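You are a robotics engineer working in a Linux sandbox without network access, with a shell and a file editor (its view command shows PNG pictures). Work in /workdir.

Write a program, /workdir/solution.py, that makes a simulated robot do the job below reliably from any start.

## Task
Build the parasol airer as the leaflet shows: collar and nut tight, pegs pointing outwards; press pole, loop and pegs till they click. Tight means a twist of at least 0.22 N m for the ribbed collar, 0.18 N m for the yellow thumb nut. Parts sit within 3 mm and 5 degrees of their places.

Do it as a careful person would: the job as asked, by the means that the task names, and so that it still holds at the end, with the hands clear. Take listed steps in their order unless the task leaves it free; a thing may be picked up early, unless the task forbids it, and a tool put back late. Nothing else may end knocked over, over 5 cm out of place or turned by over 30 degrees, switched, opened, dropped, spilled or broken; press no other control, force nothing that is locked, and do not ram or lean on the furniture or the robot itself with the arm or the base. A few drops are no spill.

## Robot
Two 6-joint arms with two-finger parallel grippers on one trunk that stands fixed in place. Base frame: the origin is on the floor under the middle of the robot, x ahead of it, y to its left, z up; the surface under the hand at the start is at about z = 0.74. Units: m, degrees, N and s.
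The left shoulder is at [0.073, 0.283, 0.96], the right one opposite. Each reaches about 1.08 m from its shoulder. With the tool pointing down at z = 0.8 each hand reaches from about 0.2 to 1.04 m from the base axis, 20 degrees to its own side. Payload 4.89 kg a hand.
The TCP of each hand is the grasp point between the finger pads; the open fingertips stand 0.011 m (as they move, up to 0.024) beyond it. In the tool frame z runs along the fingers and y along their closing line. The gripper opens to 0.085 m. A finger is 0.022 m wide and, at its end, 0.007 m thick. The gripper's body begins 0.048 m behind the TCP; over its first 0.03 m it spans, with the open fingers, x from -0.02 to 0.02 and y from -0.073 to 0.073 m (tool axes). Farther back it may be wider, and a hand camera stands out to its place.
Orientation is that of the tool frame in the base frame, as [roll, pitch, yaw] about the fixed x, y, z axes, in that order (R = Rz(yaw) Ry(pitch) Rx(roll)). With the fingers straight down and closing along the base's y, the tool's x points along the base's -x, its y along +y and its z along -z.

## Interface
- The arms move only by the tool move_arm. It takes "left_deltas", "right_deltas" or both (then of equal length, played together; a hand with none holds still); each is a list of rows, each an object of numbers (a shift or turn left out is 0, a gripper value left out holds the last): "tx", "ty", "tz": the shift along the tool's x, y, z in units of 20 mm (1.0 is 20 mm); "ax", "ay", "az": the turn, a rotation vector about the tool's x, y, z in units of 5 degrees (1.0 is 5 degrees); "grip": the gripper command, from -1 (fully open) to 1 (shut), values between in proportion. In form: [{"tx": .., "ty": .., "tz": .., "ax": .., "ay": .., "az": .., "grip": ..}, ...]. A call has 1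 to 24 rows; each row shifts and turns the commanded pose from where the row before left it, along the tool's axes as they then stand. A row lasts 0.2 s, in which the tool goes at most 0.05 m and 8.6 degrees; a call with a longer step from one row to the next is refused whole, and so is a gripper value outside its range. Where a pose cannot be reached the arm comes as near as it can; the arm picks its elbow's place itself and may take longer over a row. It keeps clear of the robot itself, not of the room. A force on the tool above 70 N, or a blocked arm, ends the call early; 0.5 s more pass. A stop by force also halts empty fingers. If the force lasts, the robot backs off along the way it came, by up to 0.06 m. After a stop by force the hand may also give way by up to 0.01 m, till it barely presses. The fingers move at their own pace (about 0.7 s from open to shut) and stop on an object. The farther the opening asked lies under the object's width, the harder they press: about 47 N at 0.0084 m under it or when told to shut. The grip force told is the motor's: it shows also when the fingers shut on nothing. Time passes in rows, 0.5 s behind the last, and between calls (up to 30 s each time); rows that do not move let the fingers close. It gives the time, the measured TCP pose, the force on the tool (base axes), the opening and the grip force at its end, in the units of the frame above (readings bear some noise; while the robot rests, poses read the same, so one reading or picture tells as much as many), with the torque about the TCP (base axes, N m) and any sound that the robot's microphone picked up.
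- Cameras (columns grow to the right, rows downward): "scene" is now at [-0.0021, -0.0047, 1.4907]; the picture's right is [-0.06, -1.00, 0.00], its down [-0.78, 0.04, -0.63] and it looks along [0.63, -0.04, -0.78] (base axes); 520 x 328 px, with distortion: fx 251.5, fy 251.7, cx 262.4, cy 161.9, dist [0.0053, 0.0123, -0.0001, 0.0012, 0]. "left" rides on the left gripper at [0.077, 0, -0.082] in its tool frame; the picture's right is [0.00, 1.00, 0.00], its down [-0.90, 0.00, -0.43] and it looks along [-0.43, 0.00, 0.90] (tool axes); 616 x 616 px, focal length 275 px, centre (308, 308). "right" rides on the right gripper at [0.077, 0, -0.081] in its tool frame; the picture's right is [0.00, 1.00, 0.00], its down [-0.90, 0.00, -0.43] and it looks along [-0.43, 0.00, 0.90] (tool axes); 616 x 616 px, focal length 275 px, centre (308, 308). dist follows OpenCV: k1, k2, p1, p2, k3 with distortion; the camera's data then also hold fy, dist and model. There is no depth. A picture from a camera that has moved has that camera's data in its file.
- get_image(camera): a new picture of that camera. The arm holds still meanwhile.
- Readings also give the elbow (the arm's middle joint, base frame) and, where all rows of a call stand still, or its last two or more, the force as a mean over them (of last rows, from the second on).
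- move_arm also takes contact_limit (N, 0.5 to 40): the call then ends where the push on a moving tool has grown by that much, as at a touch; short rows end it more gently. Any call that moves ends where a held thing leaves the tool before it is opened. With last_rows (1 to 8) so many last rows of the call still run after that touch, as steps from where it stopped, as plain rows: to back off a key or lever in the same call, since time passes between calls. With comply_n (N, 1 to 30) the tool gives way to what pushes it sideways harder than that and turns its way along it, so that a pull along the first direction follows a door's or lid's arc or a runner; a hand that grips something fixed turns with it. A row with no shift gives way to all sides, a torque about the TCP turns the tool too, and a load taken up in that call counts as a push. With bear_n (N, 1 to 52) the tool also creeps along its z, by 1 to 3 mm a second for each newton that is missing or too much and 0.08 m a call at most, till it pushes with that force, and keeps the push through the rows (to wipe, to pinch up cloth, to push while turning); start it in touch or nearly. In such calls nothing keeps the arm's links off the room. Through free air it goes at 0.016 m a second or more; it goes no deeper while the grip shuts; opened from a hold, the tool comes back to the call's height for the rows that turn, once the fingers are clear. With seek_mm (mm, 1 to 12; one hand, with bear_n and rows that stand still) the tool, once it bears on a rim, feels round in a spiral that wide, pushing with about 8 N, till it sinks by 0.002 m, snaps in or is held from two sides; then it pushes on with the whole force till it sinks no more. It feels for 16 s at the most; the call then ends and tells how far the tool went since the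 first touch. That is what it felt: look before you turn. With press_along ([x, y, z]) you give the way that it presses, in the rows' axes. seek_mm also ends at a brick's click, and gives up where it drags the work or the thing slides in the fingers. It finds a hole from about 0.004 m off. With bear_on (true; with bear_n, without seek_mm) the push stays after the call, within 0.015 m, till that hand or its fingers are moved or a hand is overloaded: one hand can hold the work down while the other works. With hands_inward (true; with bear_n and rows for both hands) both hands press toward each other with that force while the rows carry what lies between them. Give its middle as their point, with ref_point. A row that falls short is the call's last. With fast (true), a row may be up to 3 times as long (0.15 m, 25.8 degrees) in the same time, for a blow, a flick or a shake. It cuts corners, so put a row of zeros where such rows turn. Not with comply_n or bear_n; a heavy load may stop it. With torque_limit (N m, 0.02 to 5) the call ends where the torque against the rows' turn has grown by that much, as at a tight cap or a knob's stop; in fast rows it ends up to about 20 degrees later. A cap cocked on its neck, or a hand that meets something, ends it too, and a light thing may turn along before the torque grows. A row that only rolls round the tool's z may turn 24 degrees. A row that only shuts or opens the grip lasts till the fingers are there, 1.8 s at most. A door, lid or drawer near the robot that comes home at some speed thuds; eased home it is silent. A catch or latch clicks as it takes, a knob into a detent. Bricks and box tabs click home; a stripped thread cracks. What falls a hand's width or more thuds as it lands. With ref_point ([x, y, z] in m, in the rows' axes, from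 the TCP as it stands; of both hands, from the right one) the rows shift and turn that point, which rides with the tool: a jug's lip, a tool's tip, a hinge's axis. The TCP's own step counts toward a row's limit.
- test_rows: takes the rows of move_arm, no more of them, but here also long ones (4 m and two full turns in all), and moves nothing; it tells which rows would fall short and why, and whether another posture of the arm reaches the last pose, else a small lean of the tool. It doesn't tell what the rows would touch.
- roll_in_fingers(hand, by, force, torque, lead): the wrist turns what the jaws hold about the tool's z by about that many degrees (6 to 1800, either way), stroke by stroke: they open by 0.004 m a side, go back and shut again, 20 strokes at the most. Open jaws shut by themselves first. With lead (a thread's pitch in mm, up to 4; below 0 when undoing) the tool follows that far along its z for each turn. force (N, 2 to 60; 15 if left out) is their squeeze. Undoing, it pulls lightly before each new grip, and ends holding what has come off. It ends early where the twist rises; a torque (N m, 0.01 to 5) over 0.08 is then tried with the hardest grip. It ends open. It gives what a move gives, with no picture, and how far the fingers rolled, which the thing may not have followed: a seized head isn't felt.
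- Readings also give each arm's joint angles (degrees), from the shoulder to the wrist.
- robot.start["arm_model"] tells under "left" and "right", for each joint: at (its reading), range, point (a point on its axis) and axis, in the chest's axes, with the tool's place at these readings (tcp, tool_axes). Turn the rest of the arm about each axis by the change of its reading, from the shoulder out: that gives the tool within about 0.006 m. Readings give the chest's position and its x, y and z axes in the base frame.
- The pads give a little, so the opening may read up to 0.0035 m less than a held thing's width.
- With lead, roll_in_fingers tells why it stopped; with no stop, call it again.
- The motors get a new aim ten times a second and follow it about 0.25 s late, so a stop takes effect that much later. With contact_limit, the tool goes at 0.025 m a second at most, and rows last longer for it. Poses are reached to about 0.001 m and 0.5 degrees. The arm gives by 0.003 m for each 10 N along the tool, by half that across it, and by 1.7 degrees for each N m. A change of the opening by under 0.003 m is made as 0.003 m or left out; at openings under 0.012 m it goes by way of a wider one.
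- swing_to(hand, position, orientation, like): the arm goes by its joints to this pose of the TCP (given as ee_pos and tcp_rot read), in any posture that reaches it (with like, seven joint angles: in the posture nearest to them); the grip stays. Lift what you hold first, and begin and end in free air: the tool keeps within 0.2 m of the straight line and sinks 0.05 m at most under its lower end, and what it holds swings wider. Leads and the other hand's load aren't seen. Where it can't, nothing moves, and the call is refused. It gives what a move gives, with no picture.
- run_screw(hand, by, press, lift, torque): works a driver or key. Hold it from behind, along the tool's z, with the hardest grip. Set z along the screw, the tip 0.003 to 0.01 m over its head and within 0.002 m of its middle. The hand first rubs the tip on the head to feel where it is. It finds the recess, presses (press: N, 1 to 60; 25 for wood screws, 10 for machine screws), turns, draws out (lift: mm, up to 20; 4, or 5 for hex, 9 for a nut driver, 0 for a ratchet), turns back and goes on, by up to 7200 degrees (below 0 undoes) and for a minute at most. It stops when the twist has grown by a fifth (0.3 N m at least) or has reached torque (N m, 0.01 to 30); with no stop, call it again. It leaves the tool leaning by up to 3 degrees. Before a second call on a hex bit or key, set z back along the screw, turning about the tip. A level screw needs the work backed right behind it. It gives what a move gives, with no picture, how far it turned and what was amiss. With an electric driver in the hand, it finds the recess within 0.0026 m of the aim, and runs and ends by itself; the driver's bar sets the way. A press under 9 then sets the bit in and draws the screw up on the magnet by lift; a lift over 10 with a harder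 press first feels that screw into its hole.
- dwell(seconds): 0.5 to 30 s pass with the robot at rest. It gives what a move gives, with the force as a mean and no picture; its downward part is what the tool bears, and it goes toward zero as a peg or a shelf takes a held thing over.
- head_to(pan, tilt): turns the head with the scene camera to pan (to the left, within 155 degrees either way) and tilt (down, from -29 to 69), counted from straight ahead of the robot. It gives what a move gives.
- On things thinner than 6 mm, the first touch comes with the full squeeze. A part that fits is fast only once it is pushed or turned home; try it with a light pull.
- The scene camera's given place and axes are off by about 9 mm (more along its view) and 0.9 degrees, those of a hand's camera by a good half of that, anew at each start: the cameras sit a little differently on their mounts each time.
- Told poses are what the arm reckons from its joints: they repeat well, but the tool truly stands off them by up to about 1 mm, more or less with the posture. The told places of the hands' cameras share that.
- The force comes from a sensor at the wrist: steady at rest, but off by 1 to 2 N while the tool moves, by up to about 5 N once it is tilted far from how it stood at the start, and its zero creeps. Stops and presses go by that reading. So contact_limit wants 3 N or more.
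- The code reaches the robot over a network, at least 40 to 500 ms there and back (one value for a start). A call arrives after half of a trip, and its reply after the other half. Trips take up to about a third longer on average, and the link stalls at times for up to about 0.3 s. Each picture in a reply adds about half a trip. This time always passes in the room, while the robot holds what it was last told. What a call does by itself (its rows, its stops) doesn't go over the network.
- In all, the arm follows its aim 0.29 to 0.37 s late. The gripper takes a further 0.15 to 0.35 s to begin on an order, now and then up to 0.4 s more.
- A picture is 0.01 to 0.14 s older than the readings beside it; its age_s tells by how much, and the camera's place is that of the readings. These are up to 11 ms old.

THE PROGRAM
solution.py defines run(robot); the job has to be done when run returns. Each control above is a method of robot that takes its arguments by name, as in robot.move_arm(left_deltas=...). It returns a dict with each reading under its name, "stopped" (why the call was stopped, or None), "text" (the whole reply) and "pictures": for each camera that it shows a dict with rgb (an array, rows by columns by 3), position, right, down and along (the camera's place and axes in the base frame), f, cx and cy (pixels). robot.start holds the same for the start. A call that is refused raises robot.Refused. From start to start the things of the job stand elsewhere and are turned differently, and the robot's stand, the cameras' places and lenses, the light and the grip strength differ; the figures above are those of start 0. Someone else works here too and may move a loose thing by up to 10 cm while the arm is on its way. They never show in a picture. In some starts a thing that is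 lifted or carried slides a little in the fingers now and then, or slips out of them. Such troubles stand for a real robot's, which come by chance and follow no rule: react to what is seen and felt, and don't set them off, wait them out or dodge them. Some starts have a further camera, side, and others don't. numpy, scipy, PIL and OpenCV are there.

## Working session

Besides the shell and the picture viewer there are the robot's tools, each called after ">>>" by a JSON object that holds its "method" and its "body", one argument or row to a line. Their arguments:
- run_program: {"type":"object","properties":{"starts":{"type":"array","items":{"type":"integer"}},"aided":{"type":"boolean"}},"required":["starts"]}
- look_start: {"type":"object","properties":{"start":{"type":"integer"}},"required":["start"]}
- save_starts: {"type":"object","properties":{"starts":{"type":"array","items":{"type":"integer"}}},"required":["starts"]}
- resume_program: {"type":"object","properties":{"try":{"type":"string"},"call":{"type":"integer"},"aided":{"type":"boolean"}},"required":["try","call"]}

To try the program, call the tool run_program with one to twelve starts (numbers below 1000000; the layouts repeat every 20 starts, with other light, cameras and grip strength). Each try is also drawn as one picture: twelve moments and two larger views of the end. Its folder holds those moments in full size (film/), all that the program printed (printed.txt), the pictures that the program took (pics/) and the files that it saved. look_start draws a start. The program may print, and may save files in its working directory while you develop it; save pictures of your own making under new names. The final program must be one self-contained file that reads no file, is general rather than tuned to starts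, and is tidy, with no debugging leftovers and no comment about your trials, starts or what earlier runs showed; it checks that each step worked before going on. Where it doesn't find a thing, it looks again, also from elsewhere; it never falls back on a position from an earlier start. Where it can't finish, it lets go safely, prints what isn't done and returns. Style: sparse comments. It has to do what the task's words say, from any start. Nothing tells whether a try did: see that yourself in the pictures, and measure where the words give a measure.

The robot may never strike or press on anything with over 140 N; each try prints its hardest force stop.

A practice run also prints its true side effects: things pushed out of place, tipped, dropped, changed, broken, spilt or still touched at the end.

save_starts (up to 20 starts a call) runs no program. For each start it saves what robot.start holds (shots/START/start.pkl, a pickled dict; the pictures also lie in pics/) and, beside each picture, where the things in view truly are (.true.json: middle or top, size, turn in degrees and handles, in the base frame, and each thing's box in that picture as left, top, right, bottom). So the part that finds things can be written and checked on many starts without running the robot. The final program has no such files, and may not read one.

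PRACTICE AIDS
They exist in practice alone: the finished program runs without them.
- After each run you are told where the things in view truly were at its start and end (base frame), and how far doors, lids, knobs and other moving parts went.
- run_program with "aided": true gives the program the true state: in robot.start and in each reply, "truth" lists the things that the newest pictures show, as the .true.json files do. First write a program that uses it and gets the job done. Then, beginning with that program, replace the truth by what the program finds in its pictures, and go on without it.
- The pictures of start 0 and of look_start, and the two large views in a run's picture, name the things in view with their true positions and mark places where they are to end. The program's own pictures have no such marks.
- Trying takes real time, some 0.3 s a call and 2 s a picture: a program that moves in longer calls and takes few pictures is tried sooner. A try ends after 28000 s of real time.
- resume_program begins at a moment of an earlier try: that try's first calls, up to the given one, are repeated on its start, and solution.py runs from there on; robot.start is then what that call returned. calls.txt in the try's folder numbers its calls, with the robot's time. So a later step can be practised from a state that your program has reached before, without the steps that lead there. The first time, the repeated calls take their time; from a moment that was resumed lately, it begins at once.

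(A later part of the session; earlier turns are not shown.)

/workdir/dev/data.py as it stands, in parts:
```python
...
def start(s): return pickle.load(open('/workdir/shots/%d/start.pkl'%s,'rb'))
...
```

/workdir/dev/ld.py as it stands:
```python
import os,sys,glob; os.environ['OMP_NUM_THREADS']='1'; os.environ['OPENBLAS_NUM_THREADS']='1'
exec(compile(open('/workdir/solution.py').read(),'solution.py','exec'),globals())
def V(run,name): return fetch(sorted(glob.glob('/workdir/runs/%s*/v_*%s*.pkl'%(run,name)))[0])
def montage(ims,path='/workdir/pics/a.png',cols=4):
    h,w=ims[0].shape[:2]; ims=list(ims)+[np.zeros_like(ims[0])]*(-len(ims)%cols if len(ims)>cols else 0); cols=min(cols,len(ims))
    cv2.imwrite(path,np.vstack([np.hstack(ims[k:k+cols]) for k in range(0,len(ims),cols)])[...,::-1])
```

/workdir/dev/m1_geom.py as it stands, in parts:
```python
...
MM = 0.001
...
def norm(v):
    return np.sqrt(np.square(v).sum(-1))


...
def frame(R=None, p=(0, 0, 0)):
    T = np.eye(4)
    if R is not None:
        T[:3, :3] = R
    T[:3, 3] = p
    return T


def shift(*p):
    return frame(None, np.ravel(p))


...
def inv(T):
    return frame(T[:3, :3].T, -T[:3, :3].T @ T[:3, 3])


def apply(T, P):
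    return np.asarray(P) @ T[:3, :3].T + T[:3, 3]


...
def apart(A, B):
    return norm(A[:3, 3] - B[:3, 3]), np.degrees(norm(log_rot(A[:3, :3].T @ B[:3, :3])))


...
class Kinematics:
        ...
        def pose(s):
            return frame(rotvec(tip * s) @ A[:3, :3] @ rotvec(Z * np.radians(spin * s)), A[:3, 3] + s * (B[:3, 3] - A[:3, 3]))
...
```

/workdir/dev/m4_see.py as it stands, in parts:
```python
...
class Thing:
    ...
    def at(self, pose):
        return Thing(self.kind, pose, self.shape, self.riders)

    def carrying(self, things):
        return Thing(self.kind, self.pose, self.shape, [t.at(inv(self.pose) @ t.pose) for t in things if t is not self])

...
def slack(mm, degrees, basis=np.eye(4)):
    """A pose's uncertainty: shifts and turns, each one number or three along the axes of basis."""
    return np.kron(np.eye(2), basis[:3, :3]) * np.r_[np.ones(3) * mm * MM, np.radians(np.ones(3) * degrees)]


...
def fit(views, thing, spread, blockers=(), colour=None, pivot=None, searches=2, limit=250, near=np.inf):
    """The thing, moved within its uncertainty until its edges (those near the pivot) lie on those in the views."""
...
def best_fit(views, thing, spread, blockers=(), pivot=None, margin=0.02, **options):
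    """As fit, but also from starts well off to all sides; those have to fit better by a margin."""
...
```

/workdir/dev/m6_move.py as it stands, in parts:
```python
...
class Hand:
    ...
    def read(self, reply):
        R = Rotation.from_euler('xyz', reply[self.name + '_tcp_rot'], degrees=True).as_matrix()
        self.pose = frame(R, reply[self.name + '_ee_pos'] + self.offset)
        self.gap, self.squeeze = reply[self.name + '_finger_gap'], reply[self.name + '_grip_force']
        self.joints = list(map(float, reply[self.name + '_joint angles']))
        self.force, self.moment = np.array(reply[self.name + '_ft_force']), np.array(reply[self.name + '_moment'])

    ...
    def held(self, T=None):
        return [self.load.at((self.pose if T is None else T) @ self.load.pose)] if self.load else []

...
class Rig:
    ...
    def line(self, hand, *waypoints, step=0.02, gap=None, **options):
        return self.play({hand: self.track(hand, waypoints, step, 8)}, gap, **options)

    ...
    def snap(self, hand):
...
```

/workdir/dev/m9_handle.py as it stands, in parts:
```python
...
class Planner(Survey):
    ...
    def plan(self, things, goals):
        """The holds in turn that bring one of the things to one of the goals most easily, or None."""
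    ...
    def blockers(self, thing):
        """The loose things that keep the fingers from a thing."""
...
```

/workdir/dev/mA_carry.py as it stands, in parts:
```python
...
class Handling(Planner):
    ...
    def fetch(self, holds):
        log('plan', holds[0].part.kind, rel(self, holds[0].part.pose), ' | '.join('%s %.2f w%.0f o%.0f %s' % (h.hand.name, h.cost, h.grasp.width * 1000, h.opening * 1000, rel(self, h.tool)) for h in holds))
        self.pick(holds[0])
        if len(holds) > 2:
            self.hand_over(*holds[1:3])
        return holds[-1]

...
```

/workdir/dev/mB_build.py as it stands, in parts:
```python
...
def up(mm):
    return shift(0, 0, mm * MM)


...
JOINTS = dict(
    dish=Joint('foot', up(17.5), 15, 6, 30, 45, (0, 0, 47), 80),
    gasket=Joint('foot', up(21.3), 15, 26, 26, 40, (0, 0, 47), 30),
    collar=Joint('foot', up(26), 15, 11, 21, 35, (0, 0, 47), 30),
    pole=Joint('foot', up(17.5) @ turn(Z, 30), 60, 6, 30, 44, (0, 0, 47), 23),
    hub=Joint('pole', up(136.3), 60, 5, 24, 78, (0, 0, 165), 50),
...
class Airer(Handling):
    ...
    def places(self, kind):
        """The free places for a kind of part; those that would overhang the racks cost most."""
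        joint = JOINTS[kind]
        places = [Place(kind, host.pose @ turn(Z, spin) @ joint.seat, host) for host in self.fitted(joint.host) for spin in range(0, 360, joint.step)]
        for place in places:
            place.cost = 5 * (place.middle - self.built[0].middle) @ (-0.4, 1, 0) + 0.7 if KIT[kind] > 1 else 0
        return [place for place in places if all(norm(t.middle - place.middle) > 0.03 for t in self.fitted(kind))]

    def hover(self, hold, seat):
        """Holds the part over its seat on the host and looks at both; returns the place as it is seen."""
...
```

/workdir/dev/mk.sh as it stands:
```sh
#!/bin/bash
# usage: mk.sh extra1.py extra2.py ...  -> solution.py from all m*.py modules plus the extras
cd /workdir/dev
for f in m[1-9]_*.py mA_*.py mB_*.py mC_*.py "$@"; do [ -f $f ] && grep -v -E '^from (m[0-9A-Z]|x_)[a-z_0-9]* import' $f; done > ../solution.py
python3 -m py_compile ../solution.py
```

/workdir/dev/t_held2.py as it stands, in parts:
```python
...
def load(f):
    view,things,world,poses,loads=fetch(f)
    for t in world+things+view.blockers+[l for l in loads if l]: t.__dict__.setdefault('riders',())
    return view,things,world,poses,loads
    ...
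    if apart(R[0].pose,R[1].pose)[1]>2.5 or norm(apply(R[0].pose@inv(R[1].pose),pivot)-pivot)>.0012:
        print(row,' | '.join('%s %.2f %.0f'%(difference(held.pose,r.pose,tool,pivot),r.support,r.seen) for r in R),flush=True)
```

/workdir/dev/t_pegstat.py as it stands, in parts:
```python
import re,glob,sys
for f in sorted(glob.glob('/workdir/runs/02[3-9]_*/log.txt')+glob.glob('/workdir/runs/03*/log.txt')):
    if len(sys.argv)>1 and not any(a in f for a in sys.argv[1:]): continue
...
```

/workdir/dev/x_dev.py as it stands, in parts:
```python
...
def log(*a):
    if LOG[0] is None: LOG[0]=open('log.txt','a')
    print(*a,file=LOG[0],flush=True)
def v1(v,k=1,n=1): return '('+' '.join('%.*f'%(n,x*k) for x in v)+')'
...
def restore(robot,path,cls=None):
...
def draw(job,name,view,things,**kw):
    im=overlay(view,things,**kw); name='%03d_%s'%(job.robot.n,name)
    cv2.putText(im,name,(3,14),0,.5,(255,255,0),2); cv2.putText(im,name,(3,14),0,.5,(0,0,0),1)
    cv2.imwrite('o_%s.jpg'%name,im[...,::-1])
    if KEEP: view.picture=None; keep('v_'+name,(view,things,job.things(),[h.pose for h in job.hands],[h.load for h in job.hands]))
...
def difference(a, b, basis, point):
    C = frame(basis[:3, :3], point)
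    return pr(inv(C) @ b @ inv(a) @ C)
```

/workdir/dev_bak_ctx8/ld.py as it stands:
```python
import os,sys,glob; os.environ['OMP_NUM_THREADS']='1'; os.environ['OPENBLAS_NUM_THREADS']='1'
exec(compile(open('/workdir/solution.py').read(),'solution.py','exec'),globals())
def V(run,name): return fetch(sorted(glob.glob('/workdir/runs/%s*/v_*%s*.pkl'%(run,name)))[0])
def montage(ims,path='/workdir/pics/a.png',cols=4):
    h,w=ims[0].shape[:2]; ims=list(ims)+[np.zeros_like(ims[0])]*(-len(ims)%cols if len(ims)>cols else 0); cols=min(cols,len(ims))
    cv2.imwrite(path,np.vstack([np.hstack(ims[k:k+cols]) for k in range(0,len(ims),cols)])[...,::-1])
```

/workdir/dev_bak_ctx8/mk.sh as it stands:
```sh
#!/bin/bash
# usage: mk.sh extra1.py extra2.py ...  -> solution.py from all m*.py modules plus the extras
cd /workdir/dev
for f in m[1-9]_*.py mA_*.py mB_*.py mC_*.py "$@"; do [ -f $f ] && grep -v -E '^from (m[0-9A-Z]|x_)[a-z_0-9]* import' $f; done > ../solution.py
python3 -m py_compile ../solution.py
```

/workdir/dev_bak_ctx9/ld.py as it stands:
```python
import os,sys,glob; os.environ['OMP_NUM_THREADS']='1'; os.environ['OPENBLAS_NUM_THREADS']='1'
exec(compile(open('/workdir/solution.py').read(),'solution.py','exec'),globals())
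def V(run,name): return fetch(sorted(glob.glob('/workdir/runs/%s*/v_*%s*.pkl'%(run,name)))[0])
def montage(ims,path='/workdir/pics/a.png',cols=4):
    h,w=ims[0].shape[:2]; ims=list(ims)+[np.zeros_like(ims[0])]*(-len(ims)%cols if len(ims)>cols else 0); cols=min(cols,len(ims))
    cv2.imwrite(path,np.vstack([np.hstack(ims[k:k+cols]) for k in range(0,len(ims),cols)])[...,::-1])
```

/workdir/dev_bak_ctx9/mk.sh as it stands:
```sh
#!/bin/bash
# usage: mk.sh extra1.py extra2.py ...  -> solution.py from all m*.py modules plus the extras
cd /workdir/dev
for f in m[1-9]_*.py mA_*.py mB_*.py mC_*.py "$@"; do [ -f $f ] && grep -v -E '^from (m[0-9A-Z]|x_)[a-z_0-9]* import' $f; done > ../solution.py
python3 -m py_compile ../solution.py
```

View /workdir/pics/a.png

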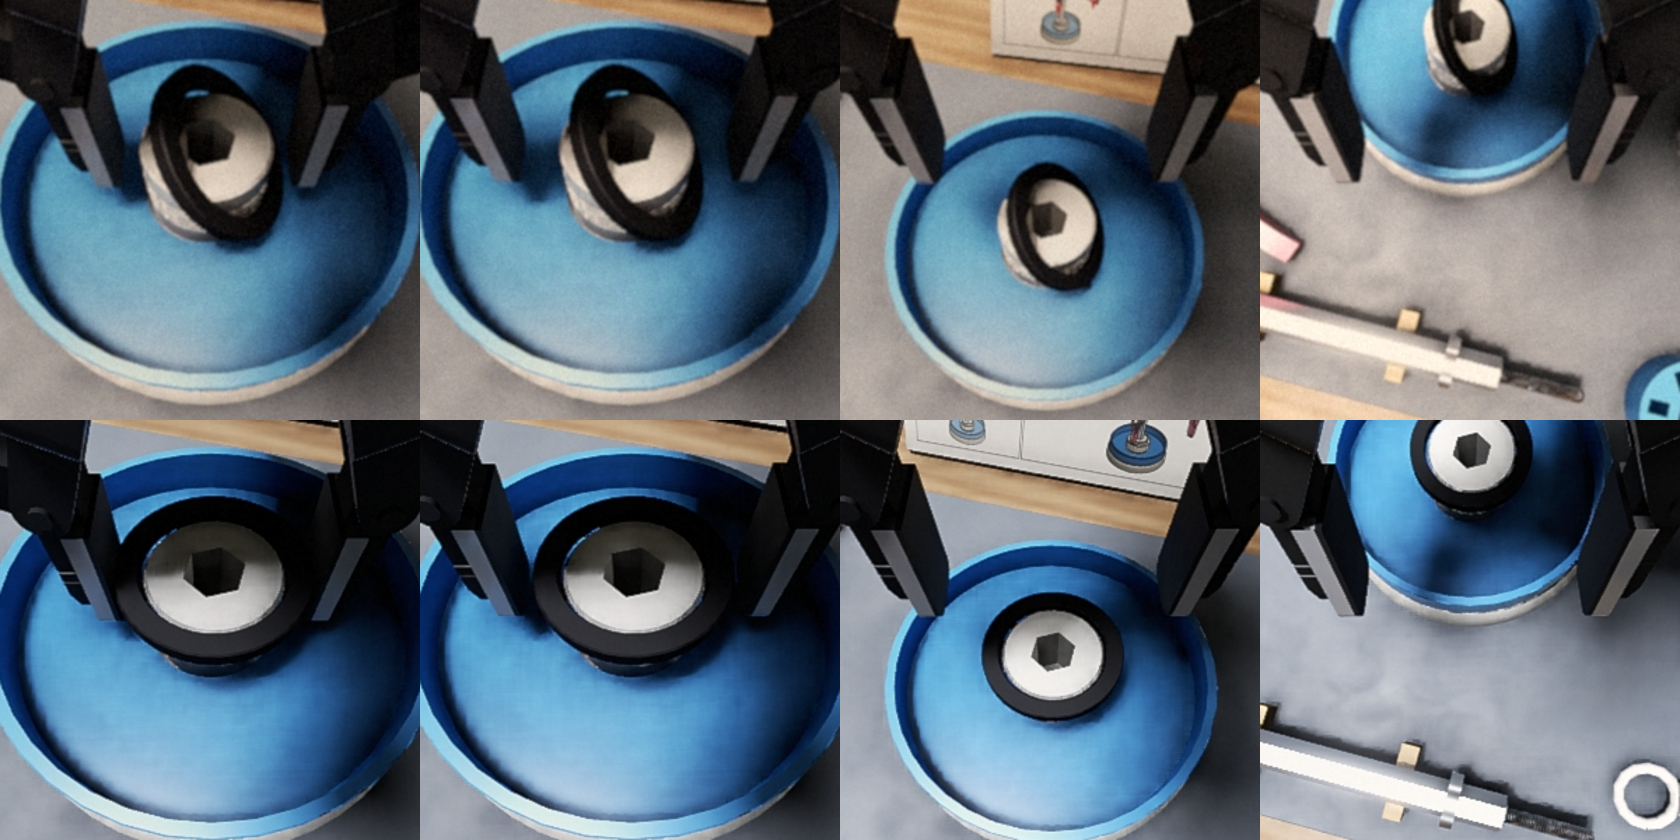

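```bash
cd /workdir/dev; cat m5_find.py | sed -n 1,215p
```

```text
from m4_see import *


# ---------------------------------------------------------------- finding loose parts

COLOURS = dict(dish='blue', hub='blue', disc='blue', gasket='black', collar='white', loop='white', arm='white',
               nut='yellow', peg='pink', pole='metal')
TINTS = ('blue', 'yellow', 'pink')
ROUND = ('dish', 'gasket', 'collar', 'hub', 'disc', 'nut')


class Volume:
    """How well the views agree that each cell of a box has a colour; -1 where something known fills it."""
    CELL = 2 * MM

    def __init__(self, views, colour, low, high, known, floor):
        self.low, size = low, tuple(np.ceil((high - low) / self.CELL).astype(int))
        images = []
        for view in views:
            yes = colour_map(view, colour)
            unsure = colour_map(view, 'white' if colour in TINTS else 'pink')
            image = np.dstack([yes, 255 - np.maximum(yes, np.uint8(0.8 * unsure))])
            image[view.covered([*view.blockers, *known])] = 0
            images.append(image)
        self.value = np.zeros(size, np.float32)
        for k in range(size[2]):
            yes, no = sum(view.onto(image, low[2] + k * self.CELL, *low[:2], size[:2], self.CELL).astype(np.float32)
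                          for view, image in zip(views, images)).transpose(2, 0, 1) / 255
            self.value[..., k] = (yes + 0.25) / (yes + 3 * no + 0.7)
        self.value[..., low[2] + self.CELL * np.arange(size[2]) < floor - 2 * MM] = -1
        for thing in known:
            skin = thing.shape.skin
            P = np.vstack([skin[:, :3] - depth * MM * skin[:, 3:] for depth in (2, 4, 6)])
            self.value.flat[self.index(apply(thing.pose, P[thing.shape.distance(P) < -1.5 * MM]))] = -1
        self.value[[0, -1]] = self.value[:, [0, -1]] = self.value[..., -1] = 0

    def index(self, P):
        cells = ((P - np.float32(self.low)) / np.float32(self.CELL) + 0.5).astype(np.int32)
        return np.ravel_multi_index((cells[..., 0], cells[..., 1], cells[..., 2]), self.value.shape, mode='clip')

    def at(self, P):
        return self.value.ravel()[self.index(P)]


def resting(shape):
    """The ways that a shape lies on a level top, as poses over the origin, and how likely each is."""
    hull, centre, faces = ConvexHull(shape.hull), shape.points.mean(0), {}
    for corners, plane in zip(shape.hull[hull.simplices], hull.equations):
        faces.setdefault(tuple(np.round(plane, 4)), []).append(corners)
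    poses, odds = [], []
    for plane, triangles in faces.items():
        R = swing(plane[:3], -Z)
        base = ConvexHull(((np.vstack(triangles) - centre) @ R.T)[:, :2], qhull_options='QJ')
        if base.equations[:, 2].max() < 1.5 * MM:
            poses.append(frame(R, -R @ centre - Z * (np.dot(plane[:3], centre) + plane[3])))
            odds.append(base.volume)
    return np.array(poses), np.array(odds) / sum(odds)


def guesses(volume, kind, level, random, count):
    """Poses in which the part fills the coloured cells and has none about it, best first."""
    shape = SHAPES[kind]
    seeds = np.argwhere(volume.value > 0.72) * volume.CELL + volume.low
    if len(seeds) < 8:
        return []
    skin = np.float32(shape.skin[random.choice(len(shape.skin), 110, replace=False)])
    P, N = skin[:, :3] - np.float32(shape.middle), skin[:, 3:]
    around = shape.distance(skin[:, :3] + 4.5 * MM * N) > 3 * MM
    both = np.vstack([P - np.float32(0.5 * MM) * N, (P + np.float32(4.5 * MM) * N)[around]])

    def score(R, p):
        up = R[:, 2] @ N.T
        value = volume.at(both @ R.transpose(0, 2, 1) + p[:, None])
        on, off = value[:, :len(P)], np.maximum(value[:, len(P):], 0)
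        w = np.clip(up, 0, 1) ** 2 + (0.35 if COLOURS[kind] in TINTS else 0.01)
        sides = (up[:, around] > -0.5) * (1.3 - np.abs(up[:, around]))
        return (on * w).sum(1) / w.sum(1) - 0.6 * (off * sides).sum(1) / sides.sum(1) + 2 * np.minimum(on, 0).mean(1)

    n = 16000
    rests, odds = resting(shape)
    rest = rests[random.choice(len(rests), n, p=odds)]
    R = Rotation.from_rotvec(np.outer(random.uniform(-np.pi, np.pi, n), Z)).as_matrix() @ rest[:, :3, :3]
    R[:n // 4] = Rotation.random(n // 4, random).as_matrix()
    p = seeds[random.integers(len(seeds), size=n)] - np.einsum('nij,nj->ni', R, P[random.integers(len(P), size=n)])
    p[n // 2:, 2] = level + apply(np.eye(4), rest[n // 2:, :3, :3] @ shape.middle + rest[n // 2:, :3, 3])[:, 2]
    R, p = np.float32(R), np.float32(p)
    best = np.concatenate([score(R[k:k + 2000], p[k:k + 2000]) for k in range(0, n, 2000)])
    for keep, step in ((2000, 4), (900, 3), (400, 2), (200, 1)):
        order = fairly(best, p)[:keep]
        R, p, best = R[order], p[order], best[order]
        for _ in range(14):
            some = random.random((keep, 6)) < 0.5
            change = random.standard_normal((keep, 6)) * some * step * MM
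            spin = change[:, 3:] / np.maximum(np.sqrt(np.sum(P.var(0)) - P.var(0)), 8 * MM)
            R2, p2 = np.float32(R @ Rotation.from_rotvec(spin).as_matrix()), np.float32(p + change[:, :3])
            new = score(R2, p2)
            better = new > best
            R[better], p[better], best[better] = R2[better], p2[better], new[better]
    found = []
    for k in fairly(best, p):
        thing = Thing(kind, frame(Rotation.from_matrix(R[k]).as_matrix(), p[k]) @ shift(-shape.middle))
        thing.fill = best[k]
        if best[k] > 0.15 and len(found) < count and all(unlike(thing, other) > 2.2 * MM for other in found):
            found.append(thing)
    return found


def fairly(score, p):
    """An order by score in which a crowded place does not push the other places out."""
    order = np.argsort(-score)
    place = np.unique(np.floor(p[order, :2] / 0.03) @ [1, 1000], return_inverse=True)[1]
    by_place = np.argsort(place, kind='stable')
    rank = np.empty(len(order))
    rank[by_place] = np.arange(len(order)) - np.searchsorted(place[by_place], place[by_place])
    return order[np.argsort(0.06 * np.log1p(rank) - score[order])]


def unlike(a, b):
    """How far a's outer corners lie from b's body, in the mean of the worse half."""
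    gaps = np.maximum(b.distance(apply(a.pose, a.shape.points[::len(a.shape.points) // 60])), 0)
    return np.sort(gaps)[-15:].mean()


def overlap(a, b):
    if norm(a.middle - b.middle) > a.shape.radius + b.shape.radius:
        return 0
    skin = a.shape.skin[::len(a.shape.skin) // 200]
    return np.mean(b.distance(apply(a.pose, skin[:, :3] - 1.2 * MM * skin[:, 3:])) < -0.3 * MM)


def judge(views, thing, blockers):
    """Rates a fitted thing by its edges and by the colour of the faces that show."""
    skin = thing.shape.skin[::len(thing.shape.skin) // 120]
    P, N = apply(thing.pose, skin[:, :3]), skin[:, 3:] @ thing.pose[:3, :3].T
    colour, values = COLOURS[thing.kind], [np.zeros(1)]
    for view in views:
        seen = (np.sum(N * unit(view.eye - P), 1) > 0.25) & (N[:, 2] > (-1 if colour in TINTS else 0.5))
        seen[seen] = view.shows(P[seen] + MM * N[seen], [*blockers, thing])
        if seen.any():
            uv = view.project(P[seen])[None]
            value = sample(colour_map(view, colour), uv)
            values.append(np.maximum(value, 0.6 * sample(colour_map(view, 'white'), uv) * (colour in TINTS))[0] / 255)
    thing.tint = 0.8 if colour == 'metal' else np.concatenate(values).mean()
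    thing.merit = thing.support * thing.seen / (thing.seen + 25) * (0.35 + 0.65 * thing.tint)
    return thing


def settle(views, thing, blockers, mm=2.5, degrees=8, searches=2, limit=120):
    """A loose part fitted to the views from a rough pose."""
    size = np.ptp(thing.shape.hull, axis=0)
    turns = np.minimum(degrees, degrees * 0.05 / np.sqrt(size @ size - size ** 2))
    colour = COLOURS[thing.kind] if COLOURS[thing.kind] == 'pink' else None
    return judge(views, fit(views, thing, slack(mm, turns, thing.pose), blockers, colour, searches=searches, limit=limit), blockers)


def look_alikes(kind):
    """Changes of pose that leave a part's outline much as it is."""
    if kind == 'arm':
        return [about(turn(Z, end) @ turn(X, roll), (0.055, 0, 0.00575)) for end in (0, 180) for roll in (0, 90, 180, 270)]
    if kind == 'peg':
        return [about(turn(Z, roll), (0.02, 0, 0)) for roll in (0, 35, -35, 90, 180, 270)]
    if kind == 'loop':
        return [about(turn(Y, spin), (0, 0, 0.0295)) for spin in range(0, 360, 40)]
    if kind == 'pole':
        return [about(turn(X, end), SHAPES[kind].middle) @ turn(Z, roll) for end in (0, 180) for roll in (0, 20, 40)]
    return [turn(Z, spin) for spin in dict(hub=(0, 20, 40), nut=(0, 12, 24)).get(kind, (0,))]


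def polish(views, thing, others, level):
    """The best of a part's look-alike poses."""
    def worth(t):
        sunk = max(0, level - 10.5 * MM - apply(t.pose, t.shape.hull)[:, 2].min()) / MM
        return t.seen * (t.support - 0.15) * (0.35 + 0.65 * t.tint) * (1 - 0.02 * sunk - 3 * max([overlap(t, o) for o in others]))
    wide = (5, 1.2, 1.2) if thing.kind == 'arm' else 2
    for _ in range(2):
        tries = [settle(views, thing.at(thing.pose @ T), others, wide, 7, limit=400) for T in look_alikes(thing.kind)]
        thing = max(tries, key=worth)
        if thing is tries[0]:
            break
    return thing


def levelled(views, thing, others, level):
    """A round part that lies flat, set upright and exactly on what bears it."""
    tilt = angle(thing.pose[:3, 2], Z)
    if thing.kind not in ROUND or 10 < tilt < (181 if thing.kind == 'dish' else 170):
        return thing
    bottom = thing.middle[2] - thing.shape.middle[2]
    tops = level + np.array([-9, 0, dict(gasket=10, disc=7.5).get(thing.kind, 0)]) * MM
    bottom = next((top for top in tops if abs(top - bottom) < 2.5 * MM), bottom)
    flat = thing.at(shift(*thing.middle[:2], bottom) @ turn(Z, heading(thing.pose[:3, 0])))
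    return judge(views, fit(views, flat, slack((1, 1, 0.01), (0.01, 0.01, 4)), others), others)


def is_sure(thing):
    return thing.merit > dict(peg=0.33, pole=0.37, nut=0.37).get(thing.kind, 0.42)


def racked(kind, board):
    """The poses that the racks hold parts of a kind in."""
    places = dict(arm=[shift(-0.015, 0.177 + 0.037 * k, 0.0188) for k in range(6)],
                  peg=[shift(-0.0997, 0.1696 + 0.038 * k, 0.0714) @ turn(Z, 180) for k in range(6)],
                  pole=[shift(-0.165, 0.1, 0.02) @ turn(X, 90) @ turn(Z, 30)],
                  gasket=[shift(-0.1, -0.345, 0.01)], disc=[shift(-0.168, -0.25, 0.0075)])
    return [Thing(kind, board.pose @ T) for T in places.get(kind, [])]


def find(views, kind, count, low, high, known, board):
    """Up to count parts of a kind in the box from low to high."""
    random, found = np.random.default_rng(len(known)), []
    level = board.pose[2, 3]
    for attempt in range(5):
        others, before = known + found, len(found)
        if attempt == 0:
            fits = [settle(views, t, others, 1, 3) for t in racked(kind, board) if np.all((low < t.middle) & (t.middle < high))]
```

```bash
cd /workdir/dev; cat > t_goal.py <<'E'
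exec(open('ld.py').read())
import sys
kind=sys.argv[1]; joint=JOINTS[kind]
for f in sorted(glob.glob('/workdir/runs/0[23][089]*/v_*_hover_%s.pkl'%kind)):
    peek,things,world,poses,loads=fetch(f); over=fetch(f.replace('hover','held'))[0]
    k=int(np.argmin([norm(p[:3,3]-over.eye) for p in poses])); over.blockers.append(loads[k].at(poses[k]@loads[k].pose))
    host=next(t for t in world if t.kind==joint.host); group=[t for t in world if t.kind in('foot','dish','gasket','collar','pole','hub','disc','nut') and norm((t.middle-host.middle)[:2])<.01]
    rest=[t for t in world if t not in group]; mark=apply(host.pose,joint.mark); out=[]
    for views in ([peek,over],[peek],[over]):
        s=fit(views,host.carrying(group),slack((1,1,.5),(.2,.2,.1)),rest,pivot=mark,near=joint.near)
        out.append('%s %.2f %.0f'%(v1(apply(s.pose,joint.mark)-mark,1000),s.support,s.seen))
    nxt=[l for l in open(os.path.dirname(f)+'/log.txt') if l.startswith('goal')]
    print(f.split('/')[-2][-2:],' | '.join(out),'||',' '.join(l.split(')')[0][5:]+')' for l in nxt[:4]))
E
python3 t_goal.py gasket
```

```text
41 (-0.0 -0.0 0.1) 0.63 113 | (-0.0 0.0 0.3) 0.61 60 | (0.1 -0.1 -0.1) 0.70 52 || (-0.9 1.9 -0.2) (0.7 -1.3 0.1) (-0.0 0.0 -0.0) (1.3 -2.1 0.8)
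42 (0.1 -0.0 0.0) 0.52 113 | (0.1 0.1 0.2) 0.52 60 | (0.0 -0.1 -0.2) 0.59 53 || (-0.9 2.0 -0.0) (0.9 -1.2 0.1) (-0.1 -0.4 0.0) (0.8 -1.7 0.5)
44 (-0.1 0.0 0.2) 0.65 107 | (-0.1 0.1 0.3) 0.63 53 | (0.1 0.0 0.0) 0.72 53 || (-0.4 0.0 0.8) (0.1 0.4 0.1) (0.1 -0.1 0.0) (0.9 0.3 0.8)
53 (-0.0 0.1 0.5) 0.60 118 | (-0.1 0.3 0.3) 0.64 65 | (0.5 -0.1 0.0) 0.67 54 || (-0.7 0.3 -0.1) (0.4 1.1 0.5) (0.8 0.5 -0.2) (0.7 -0.5 0.9)
46 (0.1 -0.1 -0.1) 0.53 107 | (0.4 0.0 0.3) 0.55 53 | (-0.0 -0.3 0.1) 0.67 52 || (-0.7 2.5 -0.1) (0.7 -0.7 -0.1) (0.1 -0.6 -0.0) (0.1 -2.0 0.5)
47 (-0.0 -0.1 -0.1) 0.54 108 | (0.1 0.5 0.3) 0.52 53 | (0.0 -0.1 -0.2) 0.62 53 || (0.1 0.3 0.4) (-0.1 0.7 0.1) (0.6 0.6 -0.2) (0.6 -1.7 0.5)
48 (0.0 -0.1 0.1) 0.60 108 | (0.0 -0.3 0.2) 0.60 52 | (0.0 -0.1 -0.0) 0.64 55 || (-1.0 2.6 0.0) (0.9 -1.3 0.1) (0.5 0.2 -0.2) (1.5 -1.6 0.7)
51 (0.0 -0.1 0.1) 0.64 110 | (0.1 -0.1 0.2) 0.61 56 | (0.0 0.0 -0.1) 0.72 53 || (-0.6 1.9 -0.0) (0.5 -1.1 0.0) (0.2 -0.1 -0.1) (0.3 0.4 0.6)
54 (0.1 -0.0 0.3) 0.64 106 | (0.0 0.2 0.4) 0.67 59 | (0.4 -0.3 0.0) 0.71 47 || (-0.4 -1.6 0.4) (-0.0 0.6 0.5) (0.3 -0.2 -0.0) (0.5 0.1 0.7)
55 (-0.0 -0.1 0.2) 0.65 112 | (-0.1 -0.1 0.3) 0.63 58 | (0.2 -0.0 -0.1) 0.71 53 || (-0.1 1.5 -0.1) (0.6 -1.2 0.1) (0.4 0.2 -0.2) (-1.0 -2.1 0.4)
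56 (-0.0 0.1 -0.0) 0.57 126 | (0.2 -0.0 0.3) 0.64 66 | (-0.2 0.1 -0.2) 0.64 56 || (0.8 -2.5 -0.1) (-0.1 1.0 0.0) (0.4 -0.4 -0.2) (0.6 0.2 0.4)
58 (0.0 0.0 0.0) 0.53 117 | (0.0 0.1 0.4) 0.62 61 | (-0.1 -0.0 -0.1) 0.54 55 || (0.4 -1.0 0.7) (0.1 1.2 0.0) (0.4 0.2 -0.4) (0.1 -1.1 0.7)
60 (0.0 0.0 0.5) 0.61 107 | (-0.1 -0.0 0.2) 0.55 54 | (0.5 0.2 0.0) 0.71 53 || (-0.7 1.8 0.2) (0.3 -1.1 0.5) (0.1 -0.2 0.3) (0.5 -0.9 0.6)
62 (-0.0 -0.1 0.1) 0.62 115 | (-0.1 0.1 0.3) 0.64 62 | (0.2 -0.1 -0.2) 0.70 53 || (-0.6 1.8 -0.0) (0.3 -1.1 0.0) (0.9 0.5 -0.3) (-0.2 -1.5 0.6)
63 (0.1 -0.1 -0.1) 0.50 116 | (0.2 -0.0 0.3) 0.54 63 | (-0.2 -0.1 -0.2) 0.61 53 || (-0.3 1.7 -0.0) (0.6 -1.4 -0.0) (0.9 0.3 -0.3) (1.9 -0.1 0.3)
65 (0.0 0.0 0.4) 0.59 106 | (0.0 -0.2 0.4) 0.59 52 | (0.2 -0.0 -0.0) 0.62 53 || (-0.2 2.8 -0.0) (0.3 -1.1 0.4) (0.5 0.1 -0.1) (0.9 -0.0 0.9)
68 (-0.1 -0.0 0.2) 0.65 111 | (0.1 -0.0 0.3) 0.72 57 | (-0.0 0.0 0.0) 0.66 53 || (0.4 0.8 -1.0) (-0.0 -1.4 0.1) (0.2 -0.0 -0.0) (0.3 -1.3 0.5)
74 (0.0 0.0 0.0) 0.64 110 | (-0.0 0.1 0.3) 0.61 57 | (0.1 -0.0 -0.1) 0.71 53 || (-0.7 0.7 1.2) (0.3 0.7 0.0) (-0.1 0.1 0.0) (1.0 0.5 0.7)
77 (0.1 0.0 0.5) 0.66 103 | (0.1 0.2 0.3) 0.62 58 | (0.3 -0.2 0.0) 0.71 46 || (-0.1 -1.0 -0.1) (0.3 1.1 0.6) (0.4 -0.3 0.0) (1.0 0.2 0.7)
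79 (0.1 0.0 0.3) 0.65 110 | (0.2 0.1 0.2) 0.54 57 | (0.1 -0.1 0.1) 0.77 54 || (-1.5 2.1 0.5) (0.9 -0.7 0.4) (-0.1 -0.2 0.0) (-0.1 0.1 1.0)
```

```bash
cd /workdir/dev; ls ../runs/030_start63/ck_0[0-5]* ../runs/030_start60/ck_0[0-5]*; cat > e6.py <<'E'
@guarded
def run(robot):
    s=63 if robot.start['t']<0 else None
    for s in (63,60):
        job,n=fetch('/workdir/runs/030_start%d/ck_035.pkl'%s)
        if abs(job.right.pose[1,3]-job.right.offset[1]-robot.start['right_ee_pos'][1])<.002: break
    job=restore(robot,'/workdir/runs/030_start%d/ck_035.pkl'%s,Job)
    thing=next(t for t in job.loose if t.kind=='gasket'); hold=job.fetch(job.plan([thing],job.places('gasket'))); hand=hold.hand
    goal=job.hover(hold,inv(hold.part.host.pose)@hold.part.pose); T=goal@inv(hand.load.pose); held0=hand.load
    for k,d in enumerate((3.5,-3.5,2.8,-2.8,2.2,-2.2,1.6,-1.6,1,-1,.5,-.5,0)):
        A=T@shift(np.array((0,d,0) if s==63 else (d,0,0))*MM)
        job.line(hand,up(30)@A,step=.004); job.line(hand,up(24)@A,step=.002)
        v=job.snap(hand); draw(job,'low',v,[],box=(308,335,110))
        job.line(hand,up(34)@A,step=.004)
        v=job.snap(hand); held=hand.held()[0]; f=best_fit([v],held,slack(1.5,3),[])
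        log('TRY',d,'%.2f'%f.support,difference(held.pose,f.pose,hand.pose,held.middle)); draw(job,'up',v,[f],box=(308,335,110))
        if f.support<.33 or apart(f.pose,held.pose)[0]>.005: break
        hand.load=f.at(inv(hand.pose)@f.pose); T=goal@inv(hand.load.pose); T=frame((goal@inv(held0.pose))[:3,:3],goal[:3,3]-(goal@inv(held0.pose))[:3,:3]@hand.load.pose[:3,3])
E
./mk.sh x_dev.py e6.py
```

```text
../runs/030_start60/ck_018.pkl
../runs/030_start60/ck_035.pkl
../runs/030_start60/ck_050.pkl
../runs/030_start60/ck_059.pkl
../runs/030_start63/ck_018.pkl
../runs/030_start63/ck_035.pkl
../runs/030_start63/ck_050.pkl
../runs/030_start63/ck_059.pkl
```

>>> {"method": "resume_program", "body": {
  "try": "030_start63",
  "call": 35
}}

```text
start 63: the program ran to its end; ended at 98 s after 17 calls; force stops 0; side effects: none; picture: runs/033_start63/film.png
truly, at the start (base frame, m): drip dish middle [0.67, -0.285, 0.758], turned -90.0 degrees; dish gasket middle [0.535, -0.335, 0.761], turned -90.0 degrees; slotted hub middle [0.475, -0.155, 0.76], turned -90.0 degrees; airer arm middle [0.675, 0.372, 0.77], turned 0.0 degrees; airer arm middle [0.675, 0.335, 0.77], turned 0.0 degrees; airer arm middle [0.568, 0.263, 0.755], turned 90.0 degrees; airer arm middle [0.675, 0.261, 0.77], turned 0.0 degrees; airer arm middle [0.675, 0.224, 0.77], turned 0.0 degrees; airer arm middle [0.675, 0.187, 0.77], turned 0.0 degrees; clamp disc middle [0.467, -0.24, 0.761], turned -90.0 degrees; ribbed collar middle [0.634, -0.152, 0.757], turned -34.0 degrees; six-sided pole middle [0.47, 0.007, 0.769], turned 97.0 degrees; clip-on peg middle [0.515, 0.378, 0.756], turned -175.0 degrees; clip-on peg middle [0.445, 0.362, 0.756], turned 20.0 degrees; clip-on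 peg middle [0.527, 0.298, 0.795], turned -180.0 degrees; clip-on peg middle [0.482, 0.255, 0.756], turned -133.0 degrees
truly, at the end (base frame, m): drip dish middle [0.634, 0.011, 0.776], turned -97.0 degrees; dish gasket middle [0.635, 0.013, 0.792], turned -92.0 degrees; slotted hub middle [0.475, -0.155, 0.76], turned -90.0 degrees; airer arm middle [0.675, 0.372, 0.77], turned 0.0 degrees; airer arm middle [0.675, 0.335, 0.77], turned 0.0 degrees; airer arm middle [0.568, 0.263, 0.755], turned 90.0 degrees; airer arm middle [0.675, 0.261, 0.77], turned 0.0 degrees; airer arm middle [0.675, 0.224, 0.77], turned 0.0 degrees; airer arm middle [0.675, 0.187, 0.77], turned 0.0 degrees; clamp disc middle [0.467, -0.24, 0.761], turned -90.0 degrees; ribbed collar middle [0.634, -0.152, 0.757], turned -34.0 degrees; six-sided pole middle [0.47, 0.007, 0.769], turned 97.0 degrees; clip-on peg middle [0.515, 0.378, 0.756], turned -175.0 degrees; clip-on peg middle [0.445, 0.362, 0.756], turned 20.0 degrees; clip-on peg middle [0.527, 0.298, 0.795], turned -180.0 degrees; clip-on peg middle [0.482, 0.255, 0.756], turned -133.0 degrees
```

>>> {"method": "resume_program", "body": {
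  "try": "030_start60",
  "call": 35
}}

```text
start 60: the program ran to its end; ended at 120 s after 22 calls; force stops 0; side effects: none; picture: runs/034_start60/film.png
truly, at the start (base frame, m): drip dish middle [0.67, -0.335, 0.758], turned -90.0 degrees; dish gasket middle [0.535, -0.385, 0.761], turned -90.0 degrees; slotted hub middle [0.617, -0.216, 0.76], turned 10.0 degrees; airer arm middle [0.675, 0.322, 0.77], turned 0.0 degrees; airer arm middle [0.666, 0.29, 0.755], turned 88.0 degrees; airer arm middle [0.585, 0.235, 0.755], turned 93.0 degrees; airer arm middle [0.744, 0.22, 0.76], turned -1.0 degrees; airer arm middle [0.675, 0.174, 0.77], turned 0.0 degrees; airer arm middle [0.675, 0.137, 0.77], turned 0.0 degrees; clamp disc middle [0.467, -0.29, 0.761], turned -90.0 degrees; ribbed collar middle [0.54, -0.295, 0.757], turned -90.0 degrees; six-sided pole middle [0.47, -0.043, 0.769], turned 98.0 degrees; clip-on peg middle [0.465, 0.168, 0.756], turned 138.0 degrees; clip-on peg middle [0.472, 0.284, 0.756], turned -77.0 degrees; clip-on peg middle [0.453, 0.224, 0.756], turned 163.0 degrees; clip-on peg middle [0.527, 0.21, 0.795], turned -180.0 degrees
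truly, at the end (base frame, m): drip dish middle [0.634, -0.039, 0.776], turned -93.0 degrees; dish gasket middle [0.641, -0.038, 0.792], turned -88.0 degrees; slotted hub middle [0.617, -0.216, 0.76], turned 10.0 degrees; airer arm middle [0.675, 0.322, 0.77], turned 0.0 degrees; airer arm middle [0.666, 0.29, 0.755], turned 88.0 degrees; airer arm middle [0.585, 0.235, 0.755], turned 93.0 degrees; airer arm middle [0.744, 0.22, 0.76], turned -1.0 degrees; airer arm middle [0.675, 0.174, 0.77], turned 0.0 degrees; airer arm middle [0.675, 0.137, 0.77], turned 0.0 degrees; clamp disc middle [0.467, -0.29, 0.761], turned -90.0 degrees; ribbed collar middle [0.54, -0.295, 0.757], turned -90.0 degrees; six-sided pole middle [0.47, -0.043, 0.769], turned 97.0 degrees; clip-on peg middle [0.465, 0.168, 0.756], turned 138.0 degrees; clip-on peg middle [0.472, 0.284, 0.756], turned -77.0 degrees; clip-on peg middle [0.453, 0.224, 0.756], turned 163.0 degrees; clip-on peg middle [0.527, 0.21, 0.795], turned -180.0 degrees
```

```bash
cd /workdir; ls runs | tail -14; for r in 033_start63 034_start60; do echo == $r; grep TRY runs/$r/log.txt | head; tail -5 runs/$r/printed.txt; done; cat dev/e6.py
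```

```text
029_start56
029_start58
030_start60
030_start62
030_start63
030_start65
030_start68
030_start74
030_start77
030_start79
031_start63
032_start60
033_start63
034_start60
== 033_start63
TRY 3.5 0.23 (2.7 3.2 1.3) (2.1 -6.7 -0.0)
== 034_start60
TRY 3.5 0.52 (0.0 -0.1 -0.9) (-0.8 -8.8 -0.1)
TRY -3.5 0.23 (1.3 -1.5 1.3) (-3.4 9.7 -0.6)
@guarded
def run(robot):
    s=63 if robot.start['t']<0 else None
    for s in (63,60):
        job,n=fetch('/workdir/runs/030_start%d/ck_035.pkl'%s)
        if abs(job.right.pose[1,3]-job.right.offset[1]-robot.start['right_ee_pos'][1])<.002: break
    job=restore(robot,'/workdir/runs/030_start%d/ck_035.pkl'%s,Job)
    thing=next(t for t in job.loose if t.kind=='gasket'); hold=job.fetch(job.plan([thing],job.places('gasket'))); hand=hold.hand
    goal=job.hover(hold,inv(hold.part.host.pose)@hold.part.pose); T=goal@inv(hand.load.pose); held0=hand.load
    for k,d in enumerate((3.5,-3.5,2.8,-2.8,2.2,-2.2,1.6,-1.6,1,-1,.5,-.5,0)):
        A=T@shift(np.array((0,d,0) if s==63 else (d,0,0))*MM)
        job.line(hand,up(30)@A,step=.004); job.line(hand,up(24)@A,step=.002)
        v=job.snap(hand); draw(job,'low',v,[],box=(308,335,110))
        job.line(hand,up(34)@A,step=.004)
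        v=job.snap(hand); held=hand.held()[0]; f=best_fit([v],held,slack(1.5,3),[])
        log('TRY',d,'%.2f'%f.support,difference(held.pose,f.pose,hand.pose,held.middle)); draw(job,'up',v,[f],box=(308,335,110))
        if f.support<.33 or apart(f.pose,held.pose)[0]>.005: break
        hand.load=f.at(inv(hand.pose)@f.pose); T=goal@inv(hand.load.pose); T=frame((goal@inv(held0.pose))[:3,:3],goal[:3,3]-(goal@inv(held0.pose))[:3,:3]@hand.load.pose[:3,3])
```

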